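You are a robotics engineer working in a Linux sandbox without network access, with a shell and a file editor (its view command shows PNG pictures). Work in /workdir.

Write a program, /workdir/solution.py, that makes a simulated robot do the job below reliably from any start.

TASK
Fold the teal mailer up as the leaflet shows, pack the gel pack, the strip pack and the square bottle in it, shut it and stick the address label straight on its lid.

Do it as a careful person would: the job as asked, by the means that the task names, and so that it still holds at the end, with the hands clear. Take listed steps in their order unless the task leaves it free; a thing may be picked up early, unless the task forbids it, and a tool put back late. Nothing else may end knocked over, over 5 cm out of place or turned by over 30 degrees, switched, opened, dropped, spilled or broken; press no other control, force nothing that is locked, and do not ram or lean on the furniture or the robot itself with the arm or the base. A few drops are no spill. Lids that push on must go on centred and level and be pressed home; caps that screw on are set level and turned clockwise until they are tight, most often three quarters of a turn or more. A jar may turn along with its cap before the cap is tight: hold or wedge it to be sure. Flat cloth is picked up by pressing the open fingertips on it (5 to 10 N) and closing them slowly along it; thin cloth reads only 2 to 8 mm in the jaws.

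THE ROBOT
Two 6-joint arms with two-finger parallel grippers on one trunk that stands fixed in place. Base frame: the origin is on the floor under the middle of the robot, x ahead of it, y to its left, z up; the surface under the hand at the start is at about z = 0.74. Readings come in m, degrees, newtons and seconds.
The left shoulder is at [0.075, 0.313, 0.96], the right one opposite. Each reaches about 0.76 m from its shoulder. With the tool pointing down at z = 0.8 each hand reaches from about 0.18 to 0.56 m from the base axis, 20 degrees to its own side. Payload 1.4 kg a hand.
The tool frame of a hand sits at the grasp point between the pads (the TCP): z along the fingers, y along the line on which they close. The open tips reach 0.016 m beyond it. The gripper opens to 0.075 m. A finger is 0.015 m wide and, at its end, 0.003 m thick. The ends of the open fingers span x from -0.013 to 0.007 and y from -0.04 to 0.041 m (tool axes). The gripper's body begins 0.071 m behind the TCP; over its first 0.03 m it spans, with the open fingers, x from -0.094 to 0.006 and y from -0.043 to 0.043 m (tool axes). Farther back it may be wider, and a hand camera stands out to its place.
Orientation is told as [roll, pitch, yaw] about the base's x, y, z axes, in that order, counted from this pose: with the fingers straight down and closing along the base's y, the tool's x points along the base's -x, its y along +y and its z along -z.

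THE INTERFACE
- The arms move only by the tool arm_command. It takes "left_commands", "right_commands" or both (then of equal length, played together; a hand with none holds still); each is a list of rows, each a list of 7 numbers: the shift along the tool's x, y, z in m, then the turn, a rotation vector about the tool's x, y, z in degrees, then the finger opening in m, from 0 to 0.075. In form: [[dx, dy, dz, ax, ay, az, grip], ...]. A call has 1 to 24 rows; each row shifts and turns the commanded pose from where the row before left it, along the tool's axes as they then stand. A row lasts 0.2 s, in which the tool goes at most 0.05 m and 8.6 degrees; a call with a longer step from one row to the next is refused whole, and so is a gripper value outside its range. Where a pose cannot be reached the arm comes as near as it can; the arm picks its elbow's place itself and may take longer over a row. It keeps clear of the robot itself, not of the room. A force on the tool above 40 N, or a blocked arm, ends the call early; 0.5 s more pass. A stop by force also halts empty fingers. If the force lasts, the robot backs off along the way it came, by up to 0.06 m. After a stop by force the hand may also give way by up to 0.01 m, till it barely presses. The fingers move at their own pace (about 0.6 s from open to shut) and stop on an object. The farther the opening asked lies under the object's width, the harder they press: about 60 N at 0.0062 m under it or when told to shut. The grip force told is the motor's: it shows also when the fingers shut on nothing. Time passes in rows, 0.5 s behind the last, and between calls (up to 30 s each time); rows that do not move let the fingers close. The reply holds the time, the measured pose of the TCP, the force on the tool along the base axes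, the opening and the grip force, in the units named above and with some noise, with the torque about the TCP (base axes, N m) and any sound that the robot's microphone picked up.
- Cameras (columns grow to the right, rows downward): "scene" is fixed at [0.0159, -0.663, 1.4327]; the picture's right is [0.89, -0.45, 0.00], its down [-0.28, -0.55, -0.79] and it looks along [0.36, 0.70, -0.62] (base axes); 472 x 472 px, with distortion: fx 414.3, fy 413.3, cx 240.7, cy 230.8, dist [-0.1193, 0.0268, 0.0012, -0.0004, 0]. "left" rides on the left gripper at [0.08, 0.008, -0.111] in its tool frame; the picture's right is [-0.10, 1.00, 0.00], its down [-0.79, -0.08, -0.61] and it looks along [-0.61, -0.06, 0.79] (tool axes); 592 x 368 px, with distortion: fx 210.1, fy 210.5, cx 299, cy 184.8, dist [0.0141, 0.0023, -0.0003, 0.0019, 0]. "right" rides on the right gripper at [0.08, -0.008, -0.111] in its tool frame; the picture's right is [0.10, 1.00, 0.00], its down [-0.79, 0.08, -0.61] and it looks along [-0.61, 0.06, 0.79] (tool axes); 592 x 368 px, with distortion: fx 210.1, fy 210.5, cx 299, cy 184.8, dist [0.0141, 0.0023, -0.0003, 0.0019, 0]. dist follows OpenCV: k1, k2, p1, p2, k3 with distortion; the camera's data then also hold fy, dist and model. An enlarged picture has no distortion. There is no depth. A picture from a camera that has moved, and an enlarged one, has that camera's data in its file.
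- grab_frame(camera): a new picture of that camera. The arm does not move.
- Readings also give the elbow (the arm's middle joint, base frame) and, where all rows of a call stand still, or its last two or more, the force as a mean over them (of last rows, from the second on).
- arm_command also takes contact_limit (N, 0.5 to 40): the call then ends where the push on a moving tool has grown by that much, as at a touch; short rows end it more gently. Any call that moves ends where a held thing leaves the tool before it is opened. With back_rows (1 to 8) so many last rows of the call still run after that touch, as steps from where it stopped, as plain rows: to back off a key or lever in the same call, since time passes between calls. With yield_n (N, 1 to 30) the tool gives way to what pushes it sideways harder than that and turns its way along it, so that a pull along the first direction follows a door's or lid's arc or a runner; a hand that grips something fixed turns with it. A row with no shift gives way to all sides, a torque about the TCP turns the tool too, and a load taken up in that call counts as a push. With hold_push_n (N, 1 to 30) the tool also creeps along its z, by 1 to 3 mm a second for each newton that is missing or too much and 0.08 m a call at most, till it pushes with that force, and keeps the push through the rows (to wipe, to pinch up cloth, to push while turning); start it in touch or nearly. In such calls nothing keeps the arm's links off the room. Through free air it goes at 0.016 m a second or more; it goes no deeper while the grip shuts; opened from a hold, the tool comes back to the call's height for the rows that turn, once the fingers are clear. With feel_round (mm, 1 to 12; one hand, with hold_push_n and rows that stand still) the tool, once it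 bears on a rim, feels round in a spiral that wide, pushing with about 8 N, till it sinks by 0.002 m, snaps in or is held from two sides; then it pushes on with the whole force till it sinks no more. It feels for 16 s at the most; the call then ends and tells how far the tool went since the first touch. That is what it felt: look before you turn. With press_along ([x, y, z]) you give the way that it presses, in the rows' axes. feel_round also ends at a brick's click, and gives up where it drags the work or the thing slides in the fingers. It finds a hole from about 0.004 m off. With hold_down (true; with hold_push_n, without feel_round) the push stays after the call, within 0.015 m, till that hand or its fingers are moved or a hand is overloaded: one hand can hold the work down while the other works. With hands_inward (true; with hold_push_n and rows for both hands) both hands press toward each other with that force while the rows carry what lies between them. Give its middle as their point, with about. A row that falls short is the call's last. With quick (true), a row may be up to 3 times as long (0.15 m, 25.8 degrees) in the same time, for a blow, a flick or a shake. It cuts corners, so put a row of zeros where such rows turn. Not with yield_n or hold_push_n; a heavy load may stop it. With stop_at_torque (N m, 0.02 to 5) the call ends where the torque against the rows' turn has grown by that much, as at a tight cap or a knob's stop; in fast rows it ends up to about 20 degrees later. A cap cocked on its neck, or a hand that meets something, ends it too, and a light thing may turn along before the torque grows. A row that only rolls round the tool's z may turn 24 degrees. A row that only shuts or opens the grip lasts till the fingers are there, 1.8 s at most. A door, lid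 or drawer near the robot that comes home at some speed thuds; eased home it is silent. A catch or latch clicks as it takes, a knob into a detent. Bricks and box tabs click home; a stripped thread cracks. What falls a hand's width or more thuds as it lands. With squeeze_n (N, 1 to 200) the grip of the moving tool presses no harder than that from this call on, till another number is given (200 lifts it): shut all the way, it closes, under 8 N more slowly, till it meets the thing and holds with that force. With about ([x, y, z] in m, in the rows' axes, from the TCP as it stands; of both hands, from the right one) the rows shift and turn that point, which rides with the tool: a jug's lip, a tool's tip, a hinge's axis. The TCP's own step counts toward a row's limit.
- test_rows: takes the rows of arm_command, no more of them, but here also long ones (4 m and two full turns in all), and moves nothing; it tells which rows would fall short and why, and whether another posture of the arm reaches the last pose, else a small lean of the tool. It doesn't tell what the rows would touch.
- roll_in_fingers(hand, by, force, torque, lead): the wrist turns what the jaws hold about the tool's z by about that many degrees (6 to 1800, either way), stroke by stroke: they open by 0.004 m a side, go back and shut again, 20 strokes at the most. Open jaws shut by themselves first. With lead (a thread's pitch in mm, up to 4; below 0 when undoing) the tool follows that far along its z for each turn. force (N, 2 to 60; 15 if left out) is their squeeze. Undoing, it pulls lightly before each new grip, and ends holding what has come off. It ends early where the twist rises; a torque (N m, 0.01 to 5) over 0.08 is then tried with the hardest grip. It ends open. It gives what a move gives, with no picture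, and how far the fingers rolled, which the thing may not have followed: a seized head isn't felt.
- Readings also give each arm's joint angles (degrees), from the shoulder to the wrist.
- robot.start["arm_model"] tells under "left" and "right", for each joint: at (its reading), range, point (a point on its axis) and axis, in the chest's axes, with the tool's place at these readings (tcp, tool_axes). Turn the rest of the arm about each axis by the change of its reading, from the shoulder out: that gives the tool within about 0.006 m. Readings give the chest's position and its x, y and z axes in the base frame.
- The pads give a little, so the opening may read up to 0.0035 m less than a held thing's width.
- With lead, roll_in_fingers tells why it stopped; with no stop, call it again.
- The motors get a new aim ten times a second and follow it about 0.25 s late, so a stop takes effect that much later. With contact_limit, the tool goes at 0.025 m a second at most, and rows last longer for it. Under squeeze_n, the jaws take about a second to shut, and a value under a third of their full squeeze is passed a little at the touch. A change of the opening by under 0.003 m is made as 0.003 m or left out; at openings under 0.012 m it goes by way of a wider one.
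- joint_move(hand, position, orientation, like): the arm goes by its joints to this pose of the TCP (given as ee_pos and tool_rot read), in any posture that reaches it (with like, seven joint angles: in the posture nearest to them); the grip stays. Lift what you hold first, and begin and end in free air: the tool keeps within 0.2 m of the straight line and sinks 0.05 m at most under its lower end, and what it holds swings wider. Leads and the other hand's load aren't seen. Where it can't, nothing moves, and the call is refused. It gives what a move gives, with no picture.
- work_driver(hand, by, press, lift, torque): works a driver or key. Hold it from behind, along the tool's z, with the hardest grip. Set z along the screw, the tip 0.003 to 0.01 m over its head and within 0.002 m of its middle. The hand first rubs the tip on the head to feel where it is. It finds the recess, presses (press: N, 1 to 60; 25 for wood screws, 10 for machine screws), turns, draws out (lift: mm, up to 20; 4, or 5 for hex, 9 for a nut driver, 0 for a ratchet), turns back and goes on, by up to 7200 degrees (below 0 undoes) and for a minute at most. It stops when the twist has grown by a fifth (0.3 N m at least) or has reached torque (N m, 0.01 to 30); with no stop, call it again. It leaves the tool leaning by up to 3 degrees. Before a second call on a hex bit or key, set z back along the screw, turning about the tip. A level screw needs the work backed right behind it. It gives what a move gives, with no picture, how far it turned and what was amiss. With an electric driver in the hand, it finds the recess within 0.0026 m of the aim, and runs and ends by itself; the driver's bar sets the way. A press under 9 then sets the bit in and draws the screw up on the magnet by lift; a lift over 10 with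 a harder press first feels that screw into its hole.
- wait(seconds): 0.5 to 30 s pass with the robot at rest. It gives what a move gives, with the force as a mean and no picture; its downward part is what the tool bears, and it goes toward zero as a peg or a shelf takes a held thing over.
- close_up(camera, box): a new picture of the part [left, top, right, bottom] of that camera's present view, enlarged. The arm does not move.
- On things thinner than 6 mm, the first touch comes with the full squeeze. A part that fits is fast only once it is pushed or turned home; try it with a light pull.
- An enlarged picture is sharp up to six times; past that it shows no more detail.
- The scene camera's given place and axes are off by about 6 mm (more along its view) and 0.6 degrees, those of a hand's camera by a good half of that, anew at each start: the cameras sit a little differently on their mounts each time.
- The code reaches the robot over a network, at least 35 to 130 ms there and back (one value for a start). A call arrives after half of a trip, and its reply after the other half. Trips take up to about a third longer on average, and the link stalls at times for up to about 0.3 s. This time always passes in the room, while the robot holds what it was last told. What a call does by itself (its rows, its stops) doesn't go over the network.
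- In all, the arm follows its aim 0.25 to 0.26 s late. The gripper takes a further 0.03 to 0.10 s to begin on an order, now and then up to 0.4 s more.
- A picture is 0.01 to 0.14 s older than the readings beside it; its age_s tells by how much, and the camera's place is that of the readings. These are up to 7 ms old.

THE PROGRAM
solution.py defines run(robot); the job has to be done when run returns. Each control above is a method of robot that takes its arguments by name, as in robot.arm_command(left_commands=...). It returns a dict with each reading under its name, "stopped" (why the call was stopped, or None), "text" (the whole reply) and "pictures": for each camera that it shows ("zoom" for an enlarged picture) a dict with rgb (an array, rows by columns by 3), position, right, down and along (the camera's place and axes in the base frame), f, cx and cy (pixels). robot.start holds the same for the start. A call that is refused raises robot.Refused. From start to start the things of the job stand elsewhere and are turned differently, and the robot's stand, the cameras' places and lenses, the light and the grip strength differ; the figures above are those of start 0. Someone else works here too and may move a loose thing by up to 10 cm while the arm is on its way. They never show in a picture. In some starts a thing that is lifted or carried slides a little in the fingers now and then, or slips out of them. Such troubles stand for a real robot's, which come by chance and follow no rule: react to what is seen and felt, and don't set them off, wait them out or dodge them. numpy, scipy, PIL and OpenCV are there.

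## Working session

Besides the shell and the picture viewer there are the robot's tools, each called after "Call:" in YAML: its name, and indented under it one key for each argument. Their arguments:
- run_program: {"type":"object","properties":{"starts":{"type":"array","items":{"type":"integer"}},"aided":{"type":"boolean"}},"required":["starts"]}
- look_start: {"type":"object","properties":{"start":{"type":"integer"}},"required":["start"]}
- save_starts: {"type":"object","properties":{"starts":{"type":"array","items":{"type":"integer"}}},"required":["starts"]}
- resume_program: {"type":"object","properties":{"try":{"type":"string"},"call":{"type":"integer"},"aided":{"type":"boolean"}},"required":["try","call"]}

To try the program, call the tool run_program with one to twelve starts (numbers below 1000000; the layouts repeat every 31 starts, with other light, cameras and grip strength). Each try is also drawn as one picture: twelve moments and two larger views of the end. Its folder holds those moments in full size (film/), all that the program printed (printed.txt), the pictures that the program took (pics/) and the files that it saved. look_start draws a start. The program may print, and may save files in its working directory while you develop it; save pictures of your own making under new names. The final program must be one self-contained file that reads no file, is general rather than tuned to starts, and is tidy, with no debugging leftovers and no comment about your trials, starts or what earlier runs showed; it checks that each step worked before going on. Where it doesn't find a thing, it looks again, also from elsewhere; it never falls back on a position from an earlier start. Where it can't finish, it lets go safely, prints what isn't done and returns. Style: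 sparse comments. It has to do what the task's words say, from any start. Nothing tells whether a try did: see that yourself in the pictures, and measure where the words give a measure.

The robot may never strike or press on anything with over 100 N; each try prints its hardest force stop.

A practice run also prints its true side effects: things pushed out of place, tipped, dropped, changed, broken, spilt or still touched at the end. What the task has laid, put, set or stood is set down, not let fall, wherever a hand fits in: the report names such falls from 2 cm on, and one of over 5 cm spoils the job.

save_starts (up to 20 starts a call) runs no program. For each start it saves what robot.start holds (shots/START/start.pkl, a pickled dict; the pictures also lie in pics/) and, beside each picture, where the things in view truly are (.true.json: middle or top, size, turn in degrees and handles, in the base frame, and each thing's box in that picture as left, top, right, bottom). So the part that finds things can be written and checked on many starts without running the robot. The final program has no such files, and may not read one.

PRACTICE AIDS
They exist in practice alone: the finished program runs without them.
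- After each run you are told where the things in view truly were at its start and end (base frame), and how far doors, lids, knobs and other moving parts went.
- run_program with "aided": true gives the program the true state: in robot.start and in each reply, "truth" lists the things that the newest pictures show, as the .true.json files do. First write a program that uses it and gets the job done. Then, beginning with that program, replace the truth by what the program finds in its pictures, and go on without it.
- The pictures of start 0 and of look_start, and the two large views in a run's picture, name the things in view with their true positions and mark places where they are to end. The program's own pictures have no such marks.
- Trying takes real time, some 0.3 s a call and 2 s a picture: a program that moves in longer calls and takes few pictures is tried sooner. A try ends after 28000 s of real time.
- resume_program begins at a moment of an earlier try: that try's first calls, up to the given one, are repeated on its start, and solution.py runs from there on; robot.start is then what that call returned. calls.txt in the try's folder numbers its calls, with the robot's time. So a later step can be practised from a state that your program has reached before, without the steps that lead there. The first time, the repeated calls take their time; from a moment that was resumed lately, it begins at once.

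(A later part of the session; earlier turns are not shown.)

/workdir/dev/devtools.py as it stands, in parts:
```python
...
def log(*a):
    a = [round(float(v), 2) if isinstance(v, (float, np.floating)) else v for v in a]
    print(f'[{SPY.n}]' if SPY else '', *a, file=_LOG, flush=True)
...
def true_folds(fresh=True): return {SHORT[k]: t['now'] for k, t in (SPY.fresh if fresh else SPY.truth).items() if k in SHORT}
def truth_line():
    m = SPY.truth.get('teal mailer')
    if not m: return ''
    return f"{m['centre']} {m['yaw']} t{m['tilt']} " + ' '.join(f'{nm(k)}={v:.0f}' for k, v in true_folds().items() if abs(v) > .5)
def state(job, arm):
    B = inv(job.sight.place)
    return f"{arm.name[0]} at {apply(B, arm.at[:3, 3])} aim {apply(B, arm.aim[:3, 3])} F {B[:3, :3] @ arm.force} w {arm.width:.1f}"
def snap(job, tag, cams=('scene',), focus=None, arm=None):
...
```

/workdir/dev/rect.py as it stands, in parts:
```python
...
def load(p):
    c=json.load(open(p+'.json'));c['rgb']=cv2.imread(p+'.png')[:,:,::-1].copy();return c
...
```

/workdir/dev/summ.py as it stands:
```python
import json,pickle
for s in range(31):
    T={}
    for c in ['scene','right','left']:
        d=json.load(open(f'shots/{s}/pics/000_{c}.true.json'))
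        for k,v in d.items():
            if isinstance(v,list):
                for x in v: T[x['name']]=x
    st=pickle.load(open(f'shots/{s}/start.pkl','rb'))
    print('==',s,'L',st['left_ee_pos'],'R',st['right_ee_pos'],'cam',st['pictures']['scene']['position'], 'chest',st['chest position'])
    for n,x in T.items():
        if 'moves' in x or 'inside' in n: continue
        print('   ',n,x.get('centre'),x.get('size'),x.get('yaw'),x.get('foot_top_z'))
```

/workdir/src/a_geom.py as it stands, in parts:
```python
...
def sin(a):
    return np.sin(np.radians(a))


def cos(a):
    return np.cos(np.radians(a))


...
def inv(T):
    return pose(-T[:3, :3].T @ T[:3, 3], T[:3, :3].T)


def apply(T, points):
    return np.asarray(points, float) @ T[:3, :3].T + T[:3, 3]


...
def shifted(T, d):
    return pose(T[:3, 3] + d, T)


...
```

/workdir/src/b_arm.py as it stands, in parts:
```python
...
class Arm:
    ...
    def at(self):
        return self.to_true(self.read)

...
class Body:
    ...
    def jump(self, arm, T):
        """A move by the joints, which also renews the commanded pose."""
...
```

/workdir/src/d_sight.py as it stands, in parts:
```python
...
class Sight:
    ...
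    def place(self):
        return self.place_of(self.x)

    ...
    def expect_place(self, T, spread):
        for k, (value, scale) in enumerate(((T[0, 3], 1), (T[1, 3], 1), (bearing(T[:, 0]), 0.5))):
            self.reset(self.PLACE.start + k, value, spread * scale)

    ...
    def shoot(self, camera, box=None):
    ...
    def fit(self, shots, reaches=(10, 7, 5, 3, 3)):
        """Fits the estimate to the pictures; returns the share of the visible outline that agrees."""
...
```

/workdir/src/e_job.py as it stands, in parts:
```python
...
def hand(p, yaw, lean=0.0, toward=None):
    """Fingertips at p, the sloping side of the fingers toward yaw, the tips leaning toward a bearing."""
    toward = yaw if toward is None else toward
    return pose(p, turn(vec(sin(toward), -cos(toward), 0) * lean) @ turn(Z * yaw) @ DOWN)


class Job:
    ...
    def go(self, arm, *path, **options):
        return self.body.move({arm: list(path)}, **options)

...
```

```bash
cd /workdir; cat src/d_sight.py src/e_job.py dev/devtools.py dev/build.py dev/show.sh
```

```text
# ---------------------------------------------------------------- seeing

def given_pose(picture):
    u, _, v = np.linalg.svd(np.array([picture['right'], picture['down'], picture['along']]).T)
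    return pose(np.array(picture['position']) * 1000, u @ v)


def sample(image, uv):
    uv = np.clip(uv, -50, 5000).astype('f4')
    grid = uv if uv.ndim == 3 else uv[None]
    out = cv2.remap(image, grid[..., 0], grid[..., 1], cv2.INTER_LINEAR, borderMode=cv2.BORDER_REPLICATE)
    return out if uv.ndim == 3 else out[0]


def hand_parts(width):
    """The gripper as convex point sets in the fingertip frame."""
    def block(xs, ys, zs):
        return np.array([(x, y, z) for x in xs for y in ys for z in zs], float)

    parts = [block((-94, 6), (-48, 48), (-117, -80)), block((-76, -12), (-32, 32), (-215, -117)),
             block((66, 100), (-22, 22), (-150, -115)), block((-20, 70), (-8, 8), (-140, -120))]
    cuts = [(0, -6, 3), (-22, -24, 8), (-45, -48, 18), (-62, -92, 27), (-80, -94, 28)]
    for s in (1, -1):
        rings = [block((x, 6), (s * width / 2, s * (width / 2 + t)), (z,)) for z, x, t in cuts]
        parts += [np.vstack(pair) for pair in zip(rings, rings[1:])]
    return parts


class Shot:
    def __init__(self, camera, picture, body):
        self.camera, self.picture = camera, picture
        self.rgb = np.asarray(picture['rgb'], 'f4')
        r, g, b = cv2.split(self.rgb)
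        self.teal = g - r - np.maximum(0, b - g)
        self.light = (r + g + b) / 3
        self.card = (cv2.blur(self.teal, (3, 3)) > 0.2 * cv2.blur(g, (3, 3)) + 3).astype('f4')
        self.given = given_pose(picture)
        self.hands = {arm.name: (arm.read, arm.width) for arm in (body.left, body.right)}
        self.T = self.given

    def project(self, points, T=None):
        c = self.picture
        d = apply(inv(self.T if T is None else T), points)
        z = np.maximum(d[..., 2], 1)
        x, y = d[..., 0] / z, d[..., 1] / z
        k1, k2, p1, p2, _ = c.get('dist', [0] * 5)
        r2 = np.minimum(x * x + y * y, 3.5)
        g = 1 + k1 * r2 + k2 * r2 * r2
        return np.stack([c['f'] * (x * g + 2 * p1 * x * y + p2 * (r2 + 2 * np.minimum(x * x, 4))) + c['cx'],
                         c.get('fy', c['f']) * (y * g + p1 * (r2 + 2 * np.minimum(y * y, 4)) + 2 * p2 * x * y)
                         + c['cy']], -1)

    def rays(self, uv):
        c = self.picture
        K = np.array([[c['f'], 0, c['cx']], [0, c.get('fy', c['f']), c['cy']], [0, 0, 1]])
        xy = cv2.undistortPoints(np.asarray(uv, float).reshape(-1, 1, 2), K, np.array(c.get('dist', [0.0] * 5)))[:, 0]
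        return np.c_[xy, np.ones(len(xy))] @ self.T[:3, :3].T

    def on_level(self, uv, z):
        d = self.rays(uv)
        return self.T[:3, 3] + d * ((z - self.T[2, 3]) / d[:, 2:])

    def within(self, uv, border=4):
        h, w = self.teal.shape
        return (uv[..., 0] > border) & (uv[..., 0] < w - border) & (uv[..., 1] > border) & (uv[..., 1] < h - border)


def through_card(eye, points, placed, own):
    """Which points are hidden from the eye by another panel."""
    hidden = np.zeros(len(points), bool)
    for k, name in enumerate(NAMES):
        back = inv(placed[k])
        e, p = apply(back, eye), apply(back, points)
        t = (HALF - e[2]) / (p[:, 2] - e[2] + 1e-9)
        hit = e[:2] + t[:, None] * (p - e)[:, :2]
        corners = PANELS[name][3][:, :2]
        along = unit(np.roll(corners, -1, 0) - corners)
        normal = np.c_[along[:, 1], -along[:, 0]]
        inside = (hit @ normal.T - (corners * normal).sum(1)).max(1) < 2
        hidden |= inside & (t > 0) & (t < 1) & (own != k)
    return hidden


class Sight:
    """Keeps one estimate of the joint offsets, the camera mounts, the mailer's place and its folds."""
    BIAS = {'left': slice(0, 6), 'right': slice(6, 12)}
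    MOUNT = {'left': slice(12, 18), 'right': slice(18, 24), 'scene': slice(24, 30)}
    PLACE, FOLDS, SIZE = slice(30, 36), slice(36, 52), 52
    PLAY = vec(0.17, 0.1, 0.15, 0.2, 0.12, 0.25)

    def __init__(self, robot, body):
        self.robot, self.body = robot, body
        self.x = np.zeros(self.SIZE)
        spread = [1, 1, 1, 2, 2, 2.5] * 2 + [3, 3, 3, 0.4, 0.4, 0.4] * 2 + [7, 7, 12, 0.7, 0.7, 0.7] + [0.01] * 22
        self.P = np.diag(np.square(spread))
        self.mount = {name: inv(getattr(body, name).read) @ given_pose(robot.start['pictures'][name]) for name in SIDE}

    def place_of(self, x):
        px, py, yaw, lift, *tilt = x[self.PLACE]
        return flat(px, py, yaw, TABLE + lift) @ pose(R=turn((*tilt, 0)))

    @property
    def place(self):
        return self.place_of(self.x)

    @property
    def folds(self):
        return dict(zip(CREASES, self.x[self.FOLDS]))

    def reset(self, i, value, spread):
        self.P[i, :] = self.P[:, i] = 0
        self.x[i], self.P[i, i] = value, spread ** 2

    def expect(self, name, angle, spread):
        self.reset(self.FOLDS.start + CREASES.index(name), angle, spread)

    def expect_place(self, T, spread):
        for k, (value, scale) in enumerate(((T[0, 3], 1), (T[1, 3], 1), (bearing(T[:, 0]), 0.5))):
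            self.reset(self.PLACE.start + k, value, spread * scale)

    def camera_of(self, shot, x, play=0):
        m = x[self.MOUNT[shot.camera]]
        fix = pose(m[:3], turn(m[3:]))
        if shot.camera == 'scene':
            return shot.given @ fix
        hand = getattr(self.body, shot.camera).to_true(shot.hands[shot.camera][0], x[self.BIAS[shot.camera]] + play)
        return hand @ self.mount[shot.camera] @ fix

    def shoot(self, camera, box=None):
        if box is None:
            picture = self.robot.grab_frame(camera=camera)['pictures'][camera]
        else:
            picture = self.robot.close_up(camera=camera, box=[int(v) for v in box])['pictures']['zoom']
        shot = Shot(camera, picture, self.body)
        shot.T = self.camera_of(shot, self.x)
        return shot

    def zoom(self, camera, points, margin=8):
        """An enlarged picture around these points."""
        whole = Shot(camera, self.robot.start['pictures'][camera], self.body)
        uv = whole.project(points, self.camera_of(whole, self.x))
        size = np.array(whole.teal.shape[::-1])
        low, high = np.clip(uv.min(0) - margin, 0, size), np.clip(uv.max(0) + margin, 0, size)
        span = size * max(((high - low) / size).max(), 0.17)
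        if span[0] > 0.85 * size[0]:
            return self.shoot(camera)
        corner = np.clip((low + high - span) / 2, 0, size - span)
        return self.shoot(camera, [*corner, *(corner + span)])

    def hand_mask(self, shot, grow=5):
        mask = np.zeros(shot.teal.shape, 'u1')
        for name, (read, width) in shot.hands.items():
            T = getattr(self.body, name).to_true(read)
            for k, part in enumerate(hand_parts(width)):
                points = apply(T, part)
                if (name != shot.camera or k not in (1, 2, 3)) and apply(inv(shot.T), points)[:, 2].min() > 5:
                    cv2.fillConvexPoly(mask, cv2.convexHull(np.clip(shot.project(points), -3e3, 3e3).astype('i4')), 1)
        return cv2.dilate(mask, np.ones((grow, grow), 'u1')).astype('f4')

    def keep(self, x, P):
        self.x, self.P = x[:self.SIZE].copy(), P[:self.SIZE, :self.SIZE].copy()
        for name in SIDE:
            getattr(self.body, name).bias = self.x[self.BIAS[name]].copy()

    def see_fingertips(self, arm):
        """Finds how the camera sits on its mount from the tips of the open fingers."""
        tips = np.array([(4.5, s * (arm.width / 2 + 1), 0) for s in (1, -1)])
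        shot = self.zoom(arm.name, apply(arm.at, tips), 30)
        level = np.percentile(shot.rgb[..., 1], 70)
        dark = cv2.morphologyEx((cv2.blur(shot.rgb[..., 1], (3, 3)) < 0.6 * level).astype('u1'), cv2.MORPH_OPEN,
                                np.ones((5, 5), 'u1'))
        _, blobs = cv2.connectedComponents(dark)
        seen = []
        for tip in tips:
            end, root = shot.project(apply(arm.at, [tip, tip + (-4, np.sign(tip[1]) * 3, -28)]))
            u, v = np.clip(root, 0, np.array(dark.shape[::-1]) - 1).astype(int)
            pixels = np.argwhere(blobs == blobs[v, u])[:, ::-1]
            reach = pixels @ unit(end - root)
            seen.append(pixels[reach > reach.max() - 3].mean(0) + 2 * unit(end - root))
            if not dark[v, u] or np.linalg.norm(seen[-1] - end) > 0.085 * shot.picture['f']:
                return False

        def miss(x):
            return (shot.project(apply(arm.to_true(arm.read, x[self.BIAS[arm.name]]), tips),
                                 self.camera_of(shot, x)) - seen).ravel() / 1.5

        J = np.array([(miss(self.x + d) - miss(self.x)) * 100 for d in np.eye(self.SIZE) / 100]).T
        S = np.linalg.inv(J @ self.P @ J.T + np.eye(4))
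        if miss(self.x) @ S @ miss(self.x) > 25:
            return False
        gain = self.P @ J.T @ S
        self.keep(self.x - gain @ miss(self.x), self.P - gain @ J @ self.P)
        return True

    def find_blank(self, shots):
        """Searches the whole table for the flat blank; returns the share of it that was seen."""
        cell = 5.0
        gx, gy = np.meshgrid(np.arange(-150, 1100, cell), np.arange(-750, 750, cell), indexing='ij')
        votes, count = np.zeros(gx.shape, 'f4'), np.zeros(gx.shape, 'f4')
        for shot in shots:
            uv = shot.project(np.dstack([gx, gy, 0 * gx + TABLE]))
            bare = ((shot.rgb[..., 0] > 1.1 * shot.rgb[..., 2]) & (shot.light > 80)).astype('f4')
            vote = sample(shot.card - bare, uv) * shot.within(uv)
            votes, count = votes + vote, count + abs(vote)
        votes /= np.maximum(count, 1)
        best = 0, None
        for yaw in range(0, 360, 3):
            stencil = np.zeros((113, 113), 'f4')
            for panel in PANELS.values():
                corners = (panel[3] @ turn(Z * yaw).T)[:, 1::-1] / cell + 56
                cv2.fillConvexPoly(stencil, np.round(corners).astype('i4'), 1)
            _, score, _, (j, i) = cv2.minMaxLoc(cv2.matchTemplate(votes, stencil / stencil.sum(), cv2.TM_CCORR))
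            if score > best[0]:
                best = score, flat(gx[i + 56, 0], gy[0, j + 56], yaw)
        if best[1] is not None:
            self.expect_place(best[1], 20)
        return best[0]

    def panels_of(self, x):
        place = self.place_of(x)
        return np.array([place @ T for T in frames(dict(zip(CREASES, x[self.FOLDS]))).values()])

    def match_edges(self, shot, placed, reach):
        """Pairs visible points of the cut edges with edges in the picture."""
        eye = shot.T[:3, 3]
        T = placed[EDGE_PANEL]
        world = np.einsum('nij,nj->ni', T[:, :3, :3], EDGE_AT) + T[:, :3, 3]
        face = np.sign(((eye - world) * T[:, :3, 2]).sum(1))[:, None] * HALF
        local, world = EDGE_AT + face * Z, world + face * T[:, :3, 2]
        out = np.einsum('nij,nj->ni', T[:, :3, :3], EDGE_OUT)
        uv = shot.project(world)
        along = shot.project(world + np.cross(T[:, :3, 2], out)) - uv
        n = unit(np.c_[along[:, 1], -along[:, 0]])
        n *= np.sign(((shot.project(world + out) - uv) * n).sum(1))[:, None]
        ok = shot.within(uv) & ~through_card(eye, world, placed, EDGE_PANEL) & (sample(shot.masked, uv) < 0.5)
        steps = np.arange(-reach, reach + 0.1, 0.5)
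        line, d = uv[:, None] + n[:, None] * steps[:, None], n[:, None]
        drop = sample(shot.teal, line - d) - sample(shot.teal, line + d)
        fair = (sample(shot.card, line - 2.5 * d) > 0.5) & (sample(shot.card, line + 2.5 * d) < 0.5) \
            & (sample(shot.masked, line + 2 * d) < 0.5) & shot.within(line)
        k = (drop * fair * (1 - 0.4 * abs(steps) / reach)).argmax(1)
        peak = (drop * fair)[np.arange(len(k)), k]
        w = np.maximum(drop - peak[:, None] / 2, 0) * (abs(steps - steps[k][:, None]) < 2)
        found = uv + n * ((w * steps).sum(1) / (w.sum(1) + 1e-9))[:, None]
        shown = ok.sum()
        ok &= peak > 8
        return EDGE_PANEL[ok], local[ok], found[ok], n[ok], shown

    def fit(self, shots, reaches=(10, 7, 5, 3, 3)):
        """Fits the estimate to the pictures; returns the share of the visible outline that agrees."""
        size = self.SIZE + 6 * len(shots)
        x = prior = np.r_[self.x, np.zeros(size - self.SIZE)]
        weight = np.diag(np.r_[np.zeros(self.SIZE), np.tile(self.PLAY, len(shots)) ** -2.0])
        weight[:self.SIZE, :self.SIZE] = np.linalg.inv(self.P)

        def cameras(x):
            return [self.camera_of(shot, x, play) for shot, play in zip(shots, x[self.SIZE:].reshape(-1, 6))]

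        def misses(eyes, placed):
            out = []
            for shot, eye, (k, local, found, n, _) in zip(shots, eyes, pairs):
                world = np.einsum('nij,nj->ni', placed[k, :3, :3], local) + placed[k, :3, 3]
                out.append(((shot.project(world, eye) - found) * n).sum(1))
            return np.concatenate(out)

        for shot, eye in zip(shots, cameras(x)):
            shot.T = eye
            shot.masked = self.hand_mask(shot)
        for reach in reaches:
            eyes, placed = cameras(x), self.panels_of(x)
            for shot, eye in zip(shots, eyes):
                shot.T = eye
            pairs = [self.match_edges(shot, placed, reach) for shot in shots]
            r = misses(eyes, placed)
            J = np.array([(misses(eyes, self.panels_of(x + d)) if self.PLACE.start <= i < self.SIZE else
                           misses(cameras(x + d), placed)) - r for i, d in enumerate(np.eye(size) / 100)]).T * 100
            step = np.zeros(size)
            for scale in (reach, reach / 2, reach / 4, reach / 5):
                w = 1 / (1 + ((r + J @ step) / scale) ** 2) / (0.6 * reach) ** 2
                H = weight + J.T @ (J * w[:, None])
                step = -np.linalg.solve(H, weight @ (x - prior) + J.T @ (w * r))
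            x = x + step
        for shot, eye in zip(shots, cameras(x)):
            shot.T = eye
        share = (abs(r + J @ step) < 1.5).sum() / max(40, sum(pair[4] for pair in pairs))
        if share > 0.4:
            self.keep(x, np.linalg.inv(H))
        return share


# ---------------------------------------------------------------- the job

def hand(p, yaw, lean=0.0, toward=None):
    """Fingertips at p, the sloping side of the fingers toward yaw, the tips leaning toward a bearing."""
    toward = yaw if toward is None else toward
    return pose(p, turn(vec(sin(toward), -cos(toward), 0) * lean) @ turn(Z * yaw) @ DOWN)


class Job:
    def __init__(self, robot):
        self.robot = robot
        self.body = Body(robot)
        self.left, self.right = self.body.left, self.body.right
        self.sight = Sight(robot, self.body)

    def go(self, arm, *path, **options):
        return self.body.move({arm: list(path)}, **options)

    def settle(self, arm, T, within=1.2, tries=4, axes=(1, 1, 1)):
        """Works off the offset that joint friction leaves."""
        for _ in range(tries):
            miss = (T[:3, 3] - arm.at[:3, 3]) * axes
            if np.linalg.norm(miss) < within or np.linalg.norm((arm.aim[:3, 3] - T[:3, 3]) * axes) > 18:
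                break
            self.go(arm, shifted(arm.aim, np.clip(miss, -8, 8)))

    def rest_pose(self, arm):
        return hand((300, 270 * arm.side, 940), -45 * arm.side, 25)

    def survey(self):
        arms = self.left, self.right
        self.body.move({arm: [(self.rest_pose(arm), 0)] for arm in arms}, speed=200)
        shots = [self.sight.shoot(camera) for camera in ('scene', 'left', 'right')]
        log('blank', self.sight.find_blank(shots))
        for shot in shots:
            log('fit', self.sight.fit([shot], (24, 18, 12, 8, 5, 3, 3)))
        for arm in arms:
            self.calibrate(arm)

    def calibrate(self, arm):
        centre, s, tips = apply(self.sight.place, (0, 40, 0)), arm.side, False
        ahead = bearing(centre - (60, 300 * s, 0))
        for back, height, yaw, lean, toward in ((60, 110, 0, 25, 0), (30, 70, -60, 25, -40), (10, 60, 0, 15, 0),
                                                (50, 70, 70, 25, 50)):
            p = centre + (-back * cos(ahead), -back * sin(ahead), height)
            T = hand(p, ahead + s * yaw, lean, ahead + s * toward)
            while arm.room(T) < 5:
                T = shifted(T, (-10 * cos(ahead), -10 * sin(ahead), 0))
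            self.go(arm, (T, 0 if tips else 75), rest=1)
            tips = tips or self.sight.see_fingertips(arm)
            log('calib', tips, self.sight.fit([self.sight.shoot(arm.name)], (14, 10, 6, 4, 3)))
        self.go(arm, (self.rest_pose(arm), 0))


import pickle, time, traceback
np.set_printoptions(precision=1, suppress=True, linewidth=200)
_LOG = open('log.txt', 'w')
class Spy:
    def __init__(self, robot):
        self.r = robot; self.start = robot.start; self.Refused = robot.Refused; self.n = 0; self.truth = {}; self.last = robot.start
        self.take(robot.start)
    def take(self, r):
        self.fresh = {t['name']: t for t in r.get('truth', [])}
        self.truth.update(self.fresh)
    def __getattr__(self, name):
        def call(**k):
            self.n += 1
            r = getattr(self.r, name)(**k)
            self.take(r)
            if 'clock' in r: self.last = r
            odd = [l for l in r['text'].split('\n') if not l.startswith(('left_', 'right_', 'chest', 'clock', 'right joints', 'left joints')) and 'times; it has' not in l and l.strip()]
            if (odd or r['stopped']) and name not in ('grab_frame',): log('   !', name, r['stopped'], odd)
            return r
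        return call
SPY = None
def log(*a):
    a = [round(float(v), 2) if isinstance(v, (float, np.floating)) else v for v in a]
    print(f'[{SPY.n}]' if SPY else '', *a, file=_LOG, flush=True)
SHORT = {'teal mailer ' + k: v for k, v in {'front wall': 'front', 'back wall': 'back', 'lid': 'lid', 'tuck flap': 'flap'}.items()}
for _s, _n in ((1, 'right'), (-1, 'left')):
    for _k, _v in {'front ear': 'front ear', 'back ear': 'back ear', 'lid wing': 'wing', 'outer wall': 'outer', 'wall top': 'top', 'inner wall': 'inner'}.items():
        SHORT[f'teal mailer {_n} {_k}'] = (_v, _s)
def nm(n): return n if isinstance(n, str) else {'front ear': 'fe', 'back ear': 'be', 'wing': 'w', 'outer': 'o', 'top': 't', 'inner': 'i'}[n[0]] + 'LR'[n[1] > 0]
def true_folds(fresh=True): return {SHORT[k]: t['now'] for k, t in (SPY.fresh if fresh else SPY.truth).items() if k in SHORT}
def truth_line():
    m = SPY.truth.get('teal mailer')
    if not m: return ''
    return f"{m['centre']} {m['yaw']} t{m['tilt']} " + ' '.join(f'{nm(k)}={v:.0f}' for k, v in true_folds().items() if abs(v) > .5)
def state(job, arm):
    B = inv(job.sight.place)
    return f"{arm.name[0]} at {apply(B, arm.at[:3, 3])} aim {apply(B, arm.aim[:3, 3])} F {B[:3, :3] @ arm.force} w {arm.width:.1f}"
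def snap(job, tag, cams=('scene',), focus=None, arm=None):
    got = {}
    for cam in cams:
        if cam == 'scene':
            c, r = focus or ((0, 40, 40), 170)
            shot = job.sight.zoom('scene', apply(job.sight.place, vec(*c) + r * np.vstack([np.eye(3), -np.eye(3)]) * (1, 1, .6)), 0)
        else: shot = job.sight.shoot(cam)
        got.update(SPY.fresh)
        im = np.ascontiguousarray(shot.rgb[..., ::-1]).astype('u1')
        if cam != 'scene': im = np.ascontiguousarray(im[::-1, ::-1])
        cv2.imwrite(f's{SPY.n:03d}_{tag}.jpg', im)
    SPY.fresh = got
    log(tag, truth_line(), '|', state(job, arm) if arm else '')
def save(job, tag):
    d = {k: v for k, v in vars(job).items() if k not in ('robot', 'body', 'left', 'right', 'sight')}
    pickle.dump(dict(n=SPY.n, job=d, left=vars(job.left), right=vars(job.right), x=job.sight.x, P=job.sight.P, mount=job.sight.mount,
                     pictures={c: {**p, 'rgb': np.asarray(p['rgb']).shape} for c, p in SPY.start['pictures'].items()}), open(f'state_{tag}.pkl', 'wb'))
    log('SAVED', tag)
def restore(blob):
    import base64
    d = pickle.loads(base64.b64decode(blob))
    r = SPY.wait(seconds=0.5)
    SPY.start = {**r, 'pictures': {c: {**p, 'rgb': np.zeros(p['rgb'], 'u1')} for c, p in d['pictures'].items()}}
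    job = Job(SPY)
    vars(job).update(d['job']); vars(job.left).update(d['left']); vars(job.right).update(d['right'])
    job.sight.mount = d['mount']; job.sight.keep(d['x'], d['P']); job.body.note(r)
    return job
def run(robot):
    global SPY
    SPY = Spy(robot); t0 = time.time()
    try:
        experiment(restore(BLOB) if BLOB else Job(SPY))
    except Exception:
        log(traceback.format_exc()); print('EXC')
    log('real', time.time() - t0, 'cpu', time.process_time())
import sys,glob,base64,pickle
src=''.join(open(f).read() for f in sorted(glob.glob('src/*.py')))
blob=None
if len(sys.argv)>2:
    raw=open(sys.argv[2],'rb').read();blob=base64.b64encode(raw);print('resume at call',pickle.loads(raw)['n'])
open('solution.py','w').write(src+open('dev/devtools.py').read()+f'\nBLOB={blob!r}\n'+open(sys.argv[1]).read())
compile(open('solution.py').read(),'s','exec')
#!/bin/bash
# usage: show.sh [start] [cols] [scale] [glob]
cd /workdir; d=$(ls -d runs/*_start${1:-*} | sort | tail -1); echo $d; date +%T; cut -c1-${W:-260} $d/log.txt
ls $d/${4:-s*}.jpg >/dev/null 2>&1 && python3 dev/mont.py pics/m.png ${2:-5} ${3:-0.65} $d/${4:-s*}.jpg
```

```bash
cd /workdir; cat exp/e2.py exp/e3.py; cat runs/010_start4/log.txt | tail -30; ls runs/010_start4 runs/007_start4; python3 -c "
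import json
print(json.dumps(json.load(open('shots/4/pics/000_scene.true.json')),indent=0)[:3500])"
```

```text
def experiment(job):
    S=job.sight;L,R=job.left,job.right
    job.go(L,shifted(L.aim,(0,0,-12)))
    def trial(name,y,hinge,edge,yaw,lean,g,push,off,pic=False,top=35):
        S.expect_place(S.place,3)
        B=S.place
        def H(x,y,z): return B@hand((x,y,z),yaw,lean,180)@pose(-vec(*off))
        def tip(): return apply(inv(B)@R.at,off)
        job.go(R,(H(edge+8,y,60),g))
        job.body.jump(R,H(edge+8,y,25))
        S.fit([S.shoot('right')]);B=S.place
        job.go(R,H(edge+6,y,-2),speed=40)
        job.settle(R,H(edge+6,y,-1),1.6,2)
        out=[f'{tip()} aim {apply(inv(B)@R.aim,off)}']
        z0=min(-3,apply(inv(B)@R.aim,off)[2]+2)
        def step(x,z,**k):
            job.go(R,H(x,y,z),speed=25,**k)
            f=true_folds();out.append(f"{tip()[[0,2]]}F{(B[:3,:3].T@R.force)[[0,2]].round(0)}"+','.join(f'{f.get(n,-9):.0f}' for n in name))
        step(edge-push,z0)
        r=edge-push-hinge
        for i,z in enumerate((3,8,13,19,25)):
            step(hinge+np.sqrt(max(r*r-z*z,0)),z)
            if pic and i in(1,4): pz()
        step(hinge+np.sqrt(max(r*r-z*z,0))-8,z-5)
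        log(name[0],yaw,lean,g,push,' '.join(out))
        job.go(R,H(edge+15,y,25),H(edge+15,y,60));log('   after',truth_line())
    def pz():
        s=S.zoom('right',apply(R.at,[(0,-40,0),(0,10,0)]),25);cv2.imwrite(f's{SPY.n:03d}.jpg',s.rgb[::-1,::-1,::-1].astype('u1'))
    fe=[('back ear',1),'back']
    trial(fe,77,95,143,90,13,0,20,(0,3,0),True)
    trial(fe,77,95,143,90,0,0,20,(0,3,0))
    trial(fe,77,95,143,90,5,50,20,(0,-25,0),True)
    trial(fe,77,95,143,90,15,50,20,(0,-25,0))
    trial(fe,77,95,143,15,0,0,20,(5,0,0),True)
def experiment(job):
    S=job.sight;L,R=job.left,job.right
    job.go(L,shifted(L.aim,(0,0,-12)))
    B=S.place
    def H(x,y,z,lean=0): return B@hand((x,y,z),90,lean,180)
    def ang(name): f=true_folds();return ','.join(f'{f.get(n,-9):.0f}' for n in name)
    def scoop(name,y,hinge,edge,push=22,top=30):
        job.go(R,H(edge+11,y,70))
        job.body.jump(R,H(edge+11,y,25))
        job.go(R,H(edge+9,y,-6),speed=40)
        r=edge+3-push-hinge
        job.go(R,H(edge+3-push,y,-4),*[H(hinge+np.sqrt(r*r-z*z) if r>60 else hinge+r-z*.15,y,z) for z in np.linspace(0,top,6)],speed=25)
        log('scoop',ang(name),state(job,R))
        job.go(R,H(edge+12,y,top),H(edge+12,y,3));log('free',ang(name))
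    def arc(name,y,hinge,r,a0,a1,hold=0):
        job.go(R,*[H(hinge+r*cos(a)+3,y,2+r*sin(a)) for a in np.linspace(a0,a1,8)],speed=50)
        a=ang(name);st=state(job,R)
        if hold: job.robot.wait(seconds=hold)
        job.go(R,*[H(hinge+r*cos(a)+3,y,2+r*sin(a)) for a in np.linspace(a1,a0,6)],speed=80)
        log('arc',a1,hold,a,'->',ang(name),st)
    n=[('back ear',1),'back']
    scoop(n,77,95,143)
    job.go(R,H(125,77,4),H(122,77,15),speed=30);log(ang(n))
    arc(n,77,95,28,25,90)
    arc(n,77,95,28,25,90)
    arc(n,77,95,28,25,90,30)
    arc(n,77,95,28,25,120)
    arc(n,77,95,28,25,150)
    arc(n,77,95,28,25,185)
    snap(job,'a',('right',))
    job.robot.wait(seconds=30);log(ang(n))
    job.robot.wait(seconds=30);log(ang(n))
    arc(n,77,95,28,25,195,20)
    job.go(R,H(140,77,80))
    job.go(R,H(200,0,80));snap(job,'b',('right',))
    n=[('inner',1),('top',1),('outer',1)]
    scoop(n,0,98,218,22,45)
    snap(job,'c',('right',))
    for x,z in((205,4),(195,20),(170,40),(140,55),(110,60)):
        job.go(R,H(x,0,z),speed=40);log(ang(n),state(job,R))
    snap(job,'d',('right',))
    job.go(R,H(190,0,60));snap(job,'e',('right',))
    log(truth_line())
[6] scoop 0,0 r at [126.6  75.7  23.2] aim [119.5  77.   30. ] F [-1.6  1.8 -1.4] w 0.0
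[7] free 0,0
[8] 0,0
[10] arc 90 0 0,0 -> 0,0 r at [100.7  79.1  32.9] aim [98. 77. 30.] F [ 2.  -1.5  1. ] w 0.0
[12] arc 90 0 0,0 -> 0,0 r at [100.2  80.1  33.4] aim [98. 77. 30.] F [ 2.7 -1.4  0.5] w 0.0
[15] arc 90 30 0,0 -> 0,0 r at [100.1  80.2  32.8] aim [98. 77. 30.] F [ 2.1 -1.6  0.2] w 0.0
[17] arc 120 0 0,0 -> 0,0 r at [86.9 79.5 28.3] aim [84.  77.  26.2] F [ 1.  -0.6 -0. ] w 0.0
[19] arc 150 0 0,0 -> 0,0 r at [76.9 78.9 18.8] aim [73.8 77.  16. ] F [ 2.3 -3.1  0.5] w 0.0
[21] arc 185 0 0,0 -> 0,0 r at [73.3 78.8  3.6] aim [70.1 77.  -0.4] F [1.3 0.2 0.5] w 0.0
[22] a [0.369, -0.013, 0.741] -109.0 t0  | 
[23] 0,0
[24] 0,0
[27] arc 195 20 0,-0 -> 0,-0 r at [73.4 79.1  0.9] aim [71.  77.  -5.2] F [ 2.7 -3.1  3.9] w 0.0
[30] b [0.37, -0.013, 0.741] -110.0 t0  | 
[34] scoop 1,1,0 r at [193.6  -1.1  40.4] aim [188.4   0.   45. ] F [ 1.  -0.2 -1.3] w 0.0
[35] free 1,1,0
[36] c [0.37, -0.014, 0.741] -110.0 t0 iR=1 tR=1 | 
[37] 1,1,0 r at [207.7   1.4   5.3] aim [205.   0.   4.] F [ 0.9 -1.6  1.4] w 0.0
[38] 1,1,0 r at [200.2  -2.1  16. ] aim [195.   0.  20.] F [ 0.   0.9 -1.8] w 0.0
[39] 1,1,0 r at [174.9  -0.9  35.5] aim [170.  -0.  40.] F [-0.1  0.9 -1.7] w 0.0
[40] 1,1,0 r at [142.6   1.2  55.8] aim [140.   0.  55.] F [ 3.5 -2.1  0.9] w 0.0
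[41] 1,1,0 r at [112.3   0.2  60.2] aim [110.   0.  60.] F [ 2.3 -0.8  0.7] w 0.0
[42] d [0.37, -0.014, 0.741] -110.0 t0 tR=1 iR=1 | 
[44] e [0.37, -0.014, 0.741] -110.0 t0 iR=1 tR=1 | 
[44] [0.37, -0.014, 0.741] -110.0 t0 iR=1 tR=1
[44] real 217.83 cpu 1.2
runs/007_start4:
calls.txt
film.png
log.txt
printed.txt
s029_touch.jpg
s031_up.jpg
s033_x200.jpg
s035_x170.jpg
s037_x130.jpg
s039_x190.jpg
s041_free.jpg
s042_free.jpg
s046_touch.jpg
s048_up.jpg
s050_x118.jpg
s052_x90.jpg
s054_x70.jpg
s056_x110.jpg
s058_x110.jpg
s060_wait.jpg
s061_wait.jpg
solution.py
state_cal.pkl

runs/010_start4:
calls.txt
film
film.png
log.txt
pics
printed.txt
s022_a.jpg
s030_b.jpg
s036_c.jpg
s042_d.jpg
s044_e.jpg
solution.py
{
"time_s": 0.0,
"things": [
{
"name": "teal mailer",
"centre": [
0.367,
-0.011,
0.741
],
"size": [
0.196,
0.108,
0.003
],
"yaw": -109.0,
"tilt": 0,
"foot_top_z": [
0.74,
0.743
],
"box": [
220,
217,
285,
287
]
},
{
"name": "gel pack",
"centre": [
0.449,
0.292,
0.748
],
"size": [
0.09,
0.048,
0.017
],
"yaw": -144.0,
"tilt": 0,
"foot_top_z": [
0.74,
0.757
],
"box": [
190,
164,
211,
188
]
},
{
"name": "teal mailer inside",
"top": [
0.371,
-0.012,
0.743
],
"size": [
0.152,
0.081
],
"yaw": -109.0
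},
{
"name": "strip pack",
"centre": [
0.58,
0.221,
0.748
],
"size": [
0.085,
0.036,
0.017
],
"yaw": 51.0,
"tilt": 0,
"foot_top_z": [
0.74,
0.757
],
"box": [
239,
154,
254,
178
]
},
{
"name": "square bottle",
"centre": [
0.371,
0.397,
0.755
],
"size": [
0.085,
0.03,
0.03
],
"yaw": -44.0,
"tilt": 0,
"foot_top_z": [
0.74,
0.77
],
"box": [
144,
164,
173,
177
]
},
{
"name": "address label",
"centre": [
0.366,
-0.377,
0.815
],
"size": [
0.092,
0.092,
0.0
],
"yaw": -80.0,
"tilt": 0,
"foot_top_z": [
0.814,
0.816
],
"box": [
350,
306,
402,
356
]
},
{
"name": "label feeder",
"centre": [
0.402,
-0.37,
0.777
],
"size": [
0.12,
0.118,
0.075
],
"yaw": -80.0,
"tilt": 0,
"foot_top_z": [
0.74,
0.815
],
"box": [
349,
300,
409,
358
]
},
{
"name": "teal mailer right inner wall",
"centre": [
0.304,
-0.192,
0.741
],
"handles": [
[
0.297,
-0.211,
0.741
]
],
"moves": "turns",
"axis": [
-0.94,
0.33,
0.0
],
"pivot": [
0.313,
-0.165,
0.741
],
"now": 0.0,
"shut_open": [
90.0,
0.0
]
},
{
"name": "teal mailer right wall top",
"centre": [
0.314,
-0.162,
0.741
],
"moves": "turns",
"axis": [
-0.94,
0.33,
0.0
],
"pivot": [
0.315,
-0.158,
0.741
],
"now": 0.0,
"shut_open": [
90.0,
0.0
]
},
{
"name": "manifold lid",
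"centre": [
0.293,
0.774,
0.765
],
"size": [
0.292,
0.078,
0.05
],
"yaw": -90.0,
"tilt": 0,
"foot_top_z": [
0.74,
0.79
],
"box": [
51,
102,
105,
154
]
},
{
"name": "teal mailer right outer wall",
"centre": [
0.325,
-0.131,
0.741
],
"moves": "turns",
"axis": [
-0.94,
0.33,
0.0
],
"pivot": [
0.334,
-0.104,
0.741
],
"now": -0.0,
"shut_open": [
90.0,
0.0
],
"box": [
253,
281,
265,
303
]
},
{
"name": "teal mailer right back ear",
"centre": [
0.405,
-0.15,
0.741
],
"handles": [
[
0.395,
-0.166,
0.741
]
],
"moves": "turns",
"axis": [
-0.94,
0.33,
0.0
],
"pivot": [
0.415,
-0.128,
0.741
],
"now": 0.0,
"shut_open": [
90.0,
0.0
]
},
{
"name": "teal mailer right lid wing",
"centre": [
0.487,
-0.168,
0.741
],
"handles": [
[
0.491,
-0.19,
0.741
]
],
"moves": "turns",
"axis": [
-0.94,
0.33,
0.0
],
"pivot": [
0.492,
-0.147,
0.741
],
"now": 0.0,
"shut_open": [
90.0,
0.0
]
},
{
"name": "teal mailer right front ear",
"centre": [
0.251,
-0.096,
0.741
],
"handles": [
[
0.248,
-0.114,
0.741
]
],
"moves": "turns",
"axis": [
-0.94,
0.33,
0.0
],
"pivot": [
0.256,
-0.073,
0.741
],
"now": -0.0,
"shut_open": [
90.0,
0.0
],
"box": [
233,
286,
260,
308
]
},
{
"name": "stopcock holder",
"centre": [
0.4,
0.79,
0.748
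],
"size": [
0.19,
0.048,
0.016
],
"yaw": -90.0,
"tilt": 0,
"foot_top_z": [
0.74,
0.756
],
"box": [
92,
107,
120,
132
]
}
]
}
```

View /workdir/start0/pics/000_scene.png

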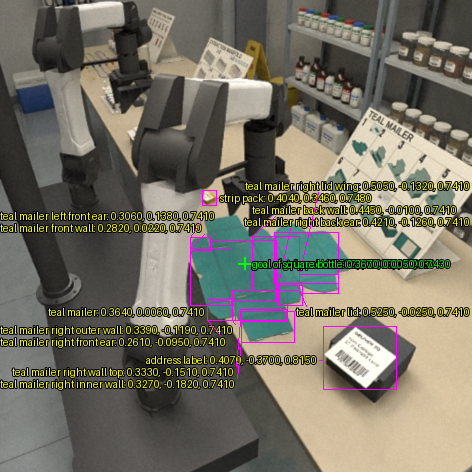

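```bash
cd /workdir; cut -c1-420 runs/009_start4/log.txt; ls pics; cat dev/mont.py; python3 dev/summ.py | head -40 | cut -c1-220
```

```text
[16] ('back ear', 1) 90 13 0 20 [149.7  77.7  -1. ] aim [148.3  73.6  -5.3] [142.1  -1.2]F[6. 3.]-0,0 [142.1  -0.7]F[ 5. -0.]0,0 [141.9  -0.2]F[ 4. -1.]0,0 [141.8   1.8]F[ 4. -1.]2,0 [141.    7.4]F[ 5. -2.]9,0 [139.7  11.5]F[ 7. -1.]14,0 [108.   18.6]F[ 0. -0.]0,0
[17]    after [0.369, -0.012, 0.741] -109.0 t0 
[29] ('back ear', 1) 90 0 0 20 [147.9  77.9  -1.3] aim [150.1  74.7  -5.6] [142.   -1.6]F[3. 1.]0,0 [142.1  -0. ]F[ 4. -0.]1,0 [141.9   1.3]F[4. 0.]3,0 [141.6   4. ]F[ 4. -1.]6,0 [140.3   9.7]F[ 4. -1.]12,0 [137.9  16.5]F[5. 0.]20,0 [135.3  21.6]F[8. 1.]26,0
[30]    after [0.369, -0.012, 0.741] -109.0 t0 beR=8
[44] ('back ear', 1) 90 5 50 20 [148.3  77.6  -0.9] aim [148.1  73.1  -6.3] [142.3  -0. ]F[5. 2.]9,0 [142.1   1.4]F[5. 0.]10,0 [141.9   4. ]F[4. 0.]13,0 [141.3   6.1]F[ 4. -0.]15,0 [139.3  12.2]F[ 4. -1.]22,0 [136.1  18.6]F[ 4. -1.]31,0 [132.2  23.5]F[7. 4.]38,-0
[45]    after [0.37, -0.012, 0.741] -109.0 t0 beR=15
[57] ('back ear', 1) 90 15 50 20 [149.3  77.2  -0.8] aim [150.3  74.5  -4.6] [138.3  -0.7]F[6. 3.]15,0 [138.2   0.7]F[3. 1.]16,0 [137.8   2.5]F[ 4. -0.]19,0 [136.8   5. ]F[ 2. -1.]22,0 [134.1  10.7]F[ 3. -1.]29,0 [127.6  16.5]F[4. 0.]42,0 [114.   20.5]F[3. 1.]60,-0
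[58]    after [0.37, -0.012, 0.741] -109.0 t0 beR=27
[72] ('back ear', 1) 15 0 0 20 [148.4  77.5  -0.9] aim [149.7  74.3  -5.6] [141.5  -1.3]F[6. 4.]27,-0 [141.2  -0.4]F[5. 0.]28,-0 [140.7   1.6]F[4. 2.]30,-0 [137.8   6.1]F[4. 1.]36,-0 [132.9  12.4]F[3. 0.]45,-0 [124.7  19.4]F[2. 2.]58,-0 [108.4  23.8]F[2. 2.]78,-0
[73]    after [0.37, -0.012, 0.741] -109.0 t0 beR=36
[73] real 109.26 cpu 1.88
m.png
r.png
import sys,cv2,numpy as np
def mont(files,out,cols=3,scale=1.0):
    ims=[cv2.imread(f) if isinstance(f,str) else f for f in files]
    ims=[cv2.resize(i,None,fx=scale,fy=scale,interpolation=cv2.INTER_AREA if scale<1 else cv2.INTER_CUBIC) for i in ims]
    h=max(i.shape[0] for i in ims);w=max(i.shape[1] for i in ims)
    rows=(len(ims)+cols-1)//cols
    M=np.zeros((rows*h,cols*w,3),np.uint8)
    for k,i in enumerate(ims):
        M[k//cols*h:k//cols*h+i.shape[0],k%cols*w:k%cols*w+i.shape[1]]=i
        if isinstance(files[k],str): cv2.putText(M,files[k].split('/')[-1][:-4],(k%cols*w+3,k//cols*h+12),0,0.4,(0,255,255),1)
    cv2.imwrite(out,M)
if __name__=='__main__':
    mont(sys.argv[4:],sys.argv[1],int(sys.argv[2]),float(sys.argv[3]))
== 0 L [0.2313, 0.495, 1.0239] R [0.323, -0.0791, 0.9556] cam [ 0.0159 -0.663   1.4327] chest [-0.0001, 0.0002, 0.9599]
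    teal mailer [0.364, 0.006, 0.741] [0.196, 0.108, 0.003] -101.0 [0.74, 0.743]
    gel pack [0.546, 0.207, 0.748] [0.09, 0.048, 0.017] 161.0 [0.74, 0.757]
    strip pack [0.404, 0.346, 0.748] [0.085, 0.036, 0.017] -76.0 [0.74, 0.757]
    square bottle [0.312, 0.286, 0.755] [0.085, 0.03, 0.03] 113.0 [0.74, 0.77]
    address label [0.407, -0.37, 0.815] [0.092, 0.092, 0.0] -76.0 [0.814, 0.816]
== 1 L [0.2453, 0.5976, 0.957] R [0.3014, -0.3932, 0.9547] cam [0.2666 0.7386 1.6413] chest [0.0001, 0.0, 0.9599]
    teal mailer [0.447, 0.064, 0.741] [0.196, 0.108, 0.003] -68.0 [0.74, 0.743]
    gel pack [0.645, 0.327, 0.748] [0.09, 0.048, 0.017] 159.0 [0.74, 0.757]
    strip pack [0.534, 0.384, 0.748] [0.085, 0.036, 0.017] 103.0 [0.74, 0.757]
    square bottle [0.447, 0.461, 0.755] [0.085, 0.03, 0.03] -31.0 [0.74, 0.77]
    address label [0.402, -0.277, 0.815] [0.092, 0.092, 0.0] -102.0 [0.814, 0.816]
    label feeder [0.438, -0.285, 0.777] [0.12, 0.118, 0.075] -102.0 [0.74, 0.815]
    manifold lid [0.393, 0.824, 0.765] [0.292, 0.078, 0.05] -90.0 [0.74, 0.79]
    stopcock holder [0.5, 0.84, 0.748] [0.19, 0.048, 0.016] -90.0 [0.74, 0.756]
== 2 L [0.3547, 0.2345, 0.9558] R [0.2686, -0.0663, 1.0111] cam [0.1018 0.8405 1.8001] chest [0.0001, -0.0002, 0.9602]
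    teal mailer [0.463, 0.005, 0.741] [0.196, 0.108, 0.003] -92.0 [0.74, 0.743]
    gel pack [0.575, 0.401, 0.748] [0.09, 0.048, 0.017] 18.0 [0.74, 0.757]
    strip pack [0.446, 0.375, 0.748] [0.085, 0.036, 0.017] 92.0 [0.74, 0.757]
    square bottle [0.378, 0.274, 0.755] [0.085, 0.03, 0.03] 161.0 [0.74, 0.77]
    address label [0.491, -0.381, 0.815] [0.092, 0.092, 0.0] -102.0 [0.814, 0.816]
== 3 L [0.2779, 0.1867, 1.0112] R [0.2766, -0.4427, 0.9555] cam [ 0.2966 -0.5535  1.6394] chest [-0.0002, -0.0001, 0.9598]
    teal mailer [0.478, -0.064, 0.742] [0.196, 0.108, 0.003] 23.0 [0.74, 0.743]
    gel pack [0.409, 0.28, 0.748] [0.09, 0.048, 0.017] -32.0 [0.74, 0.757]
    strip pack [0.644, 0.337, 0.748] [0.085, 0.036, 0.017] -155.0 [0.74, 0.757]
    square bottle [0.593, 0.223, 0.755] [0.085, 0.03, 0.03] -140.0 [0.74, 0.77]
    address label [0.584, -0.293, 0.815] [0.092, 0.092, 0.0] -78.0 [0.814, 0.816]
== 4 L [0.2317, 0.4949, 1.0005] R [0.2878, -0.4257, 0.9752] cam [-0.0781 -0.4001  1.6212] chest [0.0001, -0.0, 0.9601]
    teal mailer [0.367, -0.011, 0.741] [0.196, 0.108, 0.003] -109.0 [0.74, 0.743]
    gel pack [0.449, 0.292, 0.748] [0.09, 0.048, 0.017] -144.0 [0.74, 0.757]
    strip pack [0.58, 0.221, 0.748] [0.085, 0.036, 0.017] 51.0 [0.74, 0.757]
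    square bottle [0.371, 0.397, 0.755] [0.085, 0.03, 0.03] -44.0 [0.74, 0.77]
    address label [0.366, -0.377, 0.815] [0.092, 0.092, 0.0] -80.0 [0.814, 0.816]
    label feeder [0.402, -0.37, 0.777] [0.12, 0.118, 0.075] -80.0 [0.74, 0.815]
    manifold lid [0.293, 0.774, 0.765] [0.292, 0.078, 0.05] -90.0 [0.74, 0.79]
    stopcock holder [0.4, 0.79, 0.748] [0.19, 0.048, 0.016] -90.0 [0.74, 0.756]
== 5 L [0.2578, 0.4682, 0.9844] R [0.3026, -0.1385, 1.009] cam [ 0.1937 -1.0031  1.7139] chest [-0.0002, -0.0002, 0.96]
    teal mailer [0.388, -0.03, 0.741] [0.196, 0.108, 0.003] -84.0 [0.74, 0.743]
    gel pack [0.594, 0.108, 0.751] [0.09, 0.048, 0.017] 61.0 [0.74, 0.762]
    strip pack [0.484, 0.29, 0.748] [0.085, 0.036, 0.017] 140.0 [0.74, 0.757]Traceback (most recent call last):
  File "/workdir/dev/summ.py", line 13, in <module>
    print('   ',n,x.get('centre'),x.get('size'),x.get('yaw'),x.get('foot_top_z'))
    ~~~~~^^^^^^^^^^^^^^^^^^^^^^^^^^^^^^^^^^^^^^^^^^^^^^^^^^^^^^^^^^^^^^^^^^^^^^^^
BrokenPipeError: [Errno 32] Broken pipe
```

```bash
cd /workdir; cat > exp/e4.py <<'E'
def experiment(job):
    S=job.sight;L,R=job.left,job.right
    job.go(L,shifted(L.aim,(0,0,-12)))
    B=S.place
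    def H(x,y,z,lean=0): return S.place@hand((x,y,z),90,lean,180)
    def tip(): return apply(inv(S.place),R.at[:3,3])
    def ang(name): f=true_folds();return ','.join(f'{f.get(n,-9):.0f}' for n in name)
    def scoop(name,y,hinge,edge,push=22,top=28):
        job.go(R,H(edge+11,y,70))
        job.body.jump(R,H(edge+11,y,25))
        S.expect_place(S.place,3);S.fit([S.shoot('right')])
        job.go(R,H(edge+11,y,-11),speed=40,rest=1);a=tip()
        job.go(R,H(edge+3-push,y,-7),speed=30);b=tip()
        r=edge+3-push-hinge
        job.go(R,*[H(hinge+np.sqrt(r*r-z*z) if r>60 else hinge+r-z*.15,y,z) for z in np.linspace(0,top,6)],speed=25)
        log('scoop',a,b,ang(name),state(job,R))
    def arc(name,y,hinge,r,a0,a1,hold=0):
        job.go(R,*[H(hinge+r*cos(a)+3,y,2+r*sin(a)) for a in np.linspace(a0,a1,8)],speed=70)
        a=ang(name);st=state(job,R)
        if hold: job.robot.wait(seconds=hold)
        job.go(R,*[H(hinge+r*cos(a)+3,y,2+r*sin(a)) for a in np.linspace(a1,a0,6)],speed=100)
        log('arc',a1,hold,a,'->',ang(name),st)
    n=[('back ear',1),'back']
    scoop(n,77,95,143)
    arc(n,77,95,28,60,90)
    arc(n,77,95,28,40,90)
    arc(n,77,95,28,30,90,20)
    arc(n,77,95,28,30,120)
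    arc(n,77,95,28,30,150)
    arc(n,77,95,28,30,185)
    snap(job,'a',('right',))
    job.robot.wait(seconds=20);log(ang(n))
    arc(n,77,95,28,30,200,10)
    job.go(R,H(140,77,80))
    job.go(R,H(200,0,80));snap(job,'b',('right',))
    n=[('inner',1),('top',1),('outer',1)]
    scoop(n,0,98,218,22,45)
    snap(job,'c',('right',))
    for x,z in((170,50),(150,55),(130,60),(110,60)):
        job.go(R,H(x,0,z),speed=40);log(ang(n),state(job,R))
    snap(job,'d',('right',))
    job.go(R,H(190,0,60));snap(job,'e',('right',))
    log(truth_line())
E
python3 dev/build.py exp/e4.py runs/007_start4/state_cal.pkl
```

```text
resume at call 25
```

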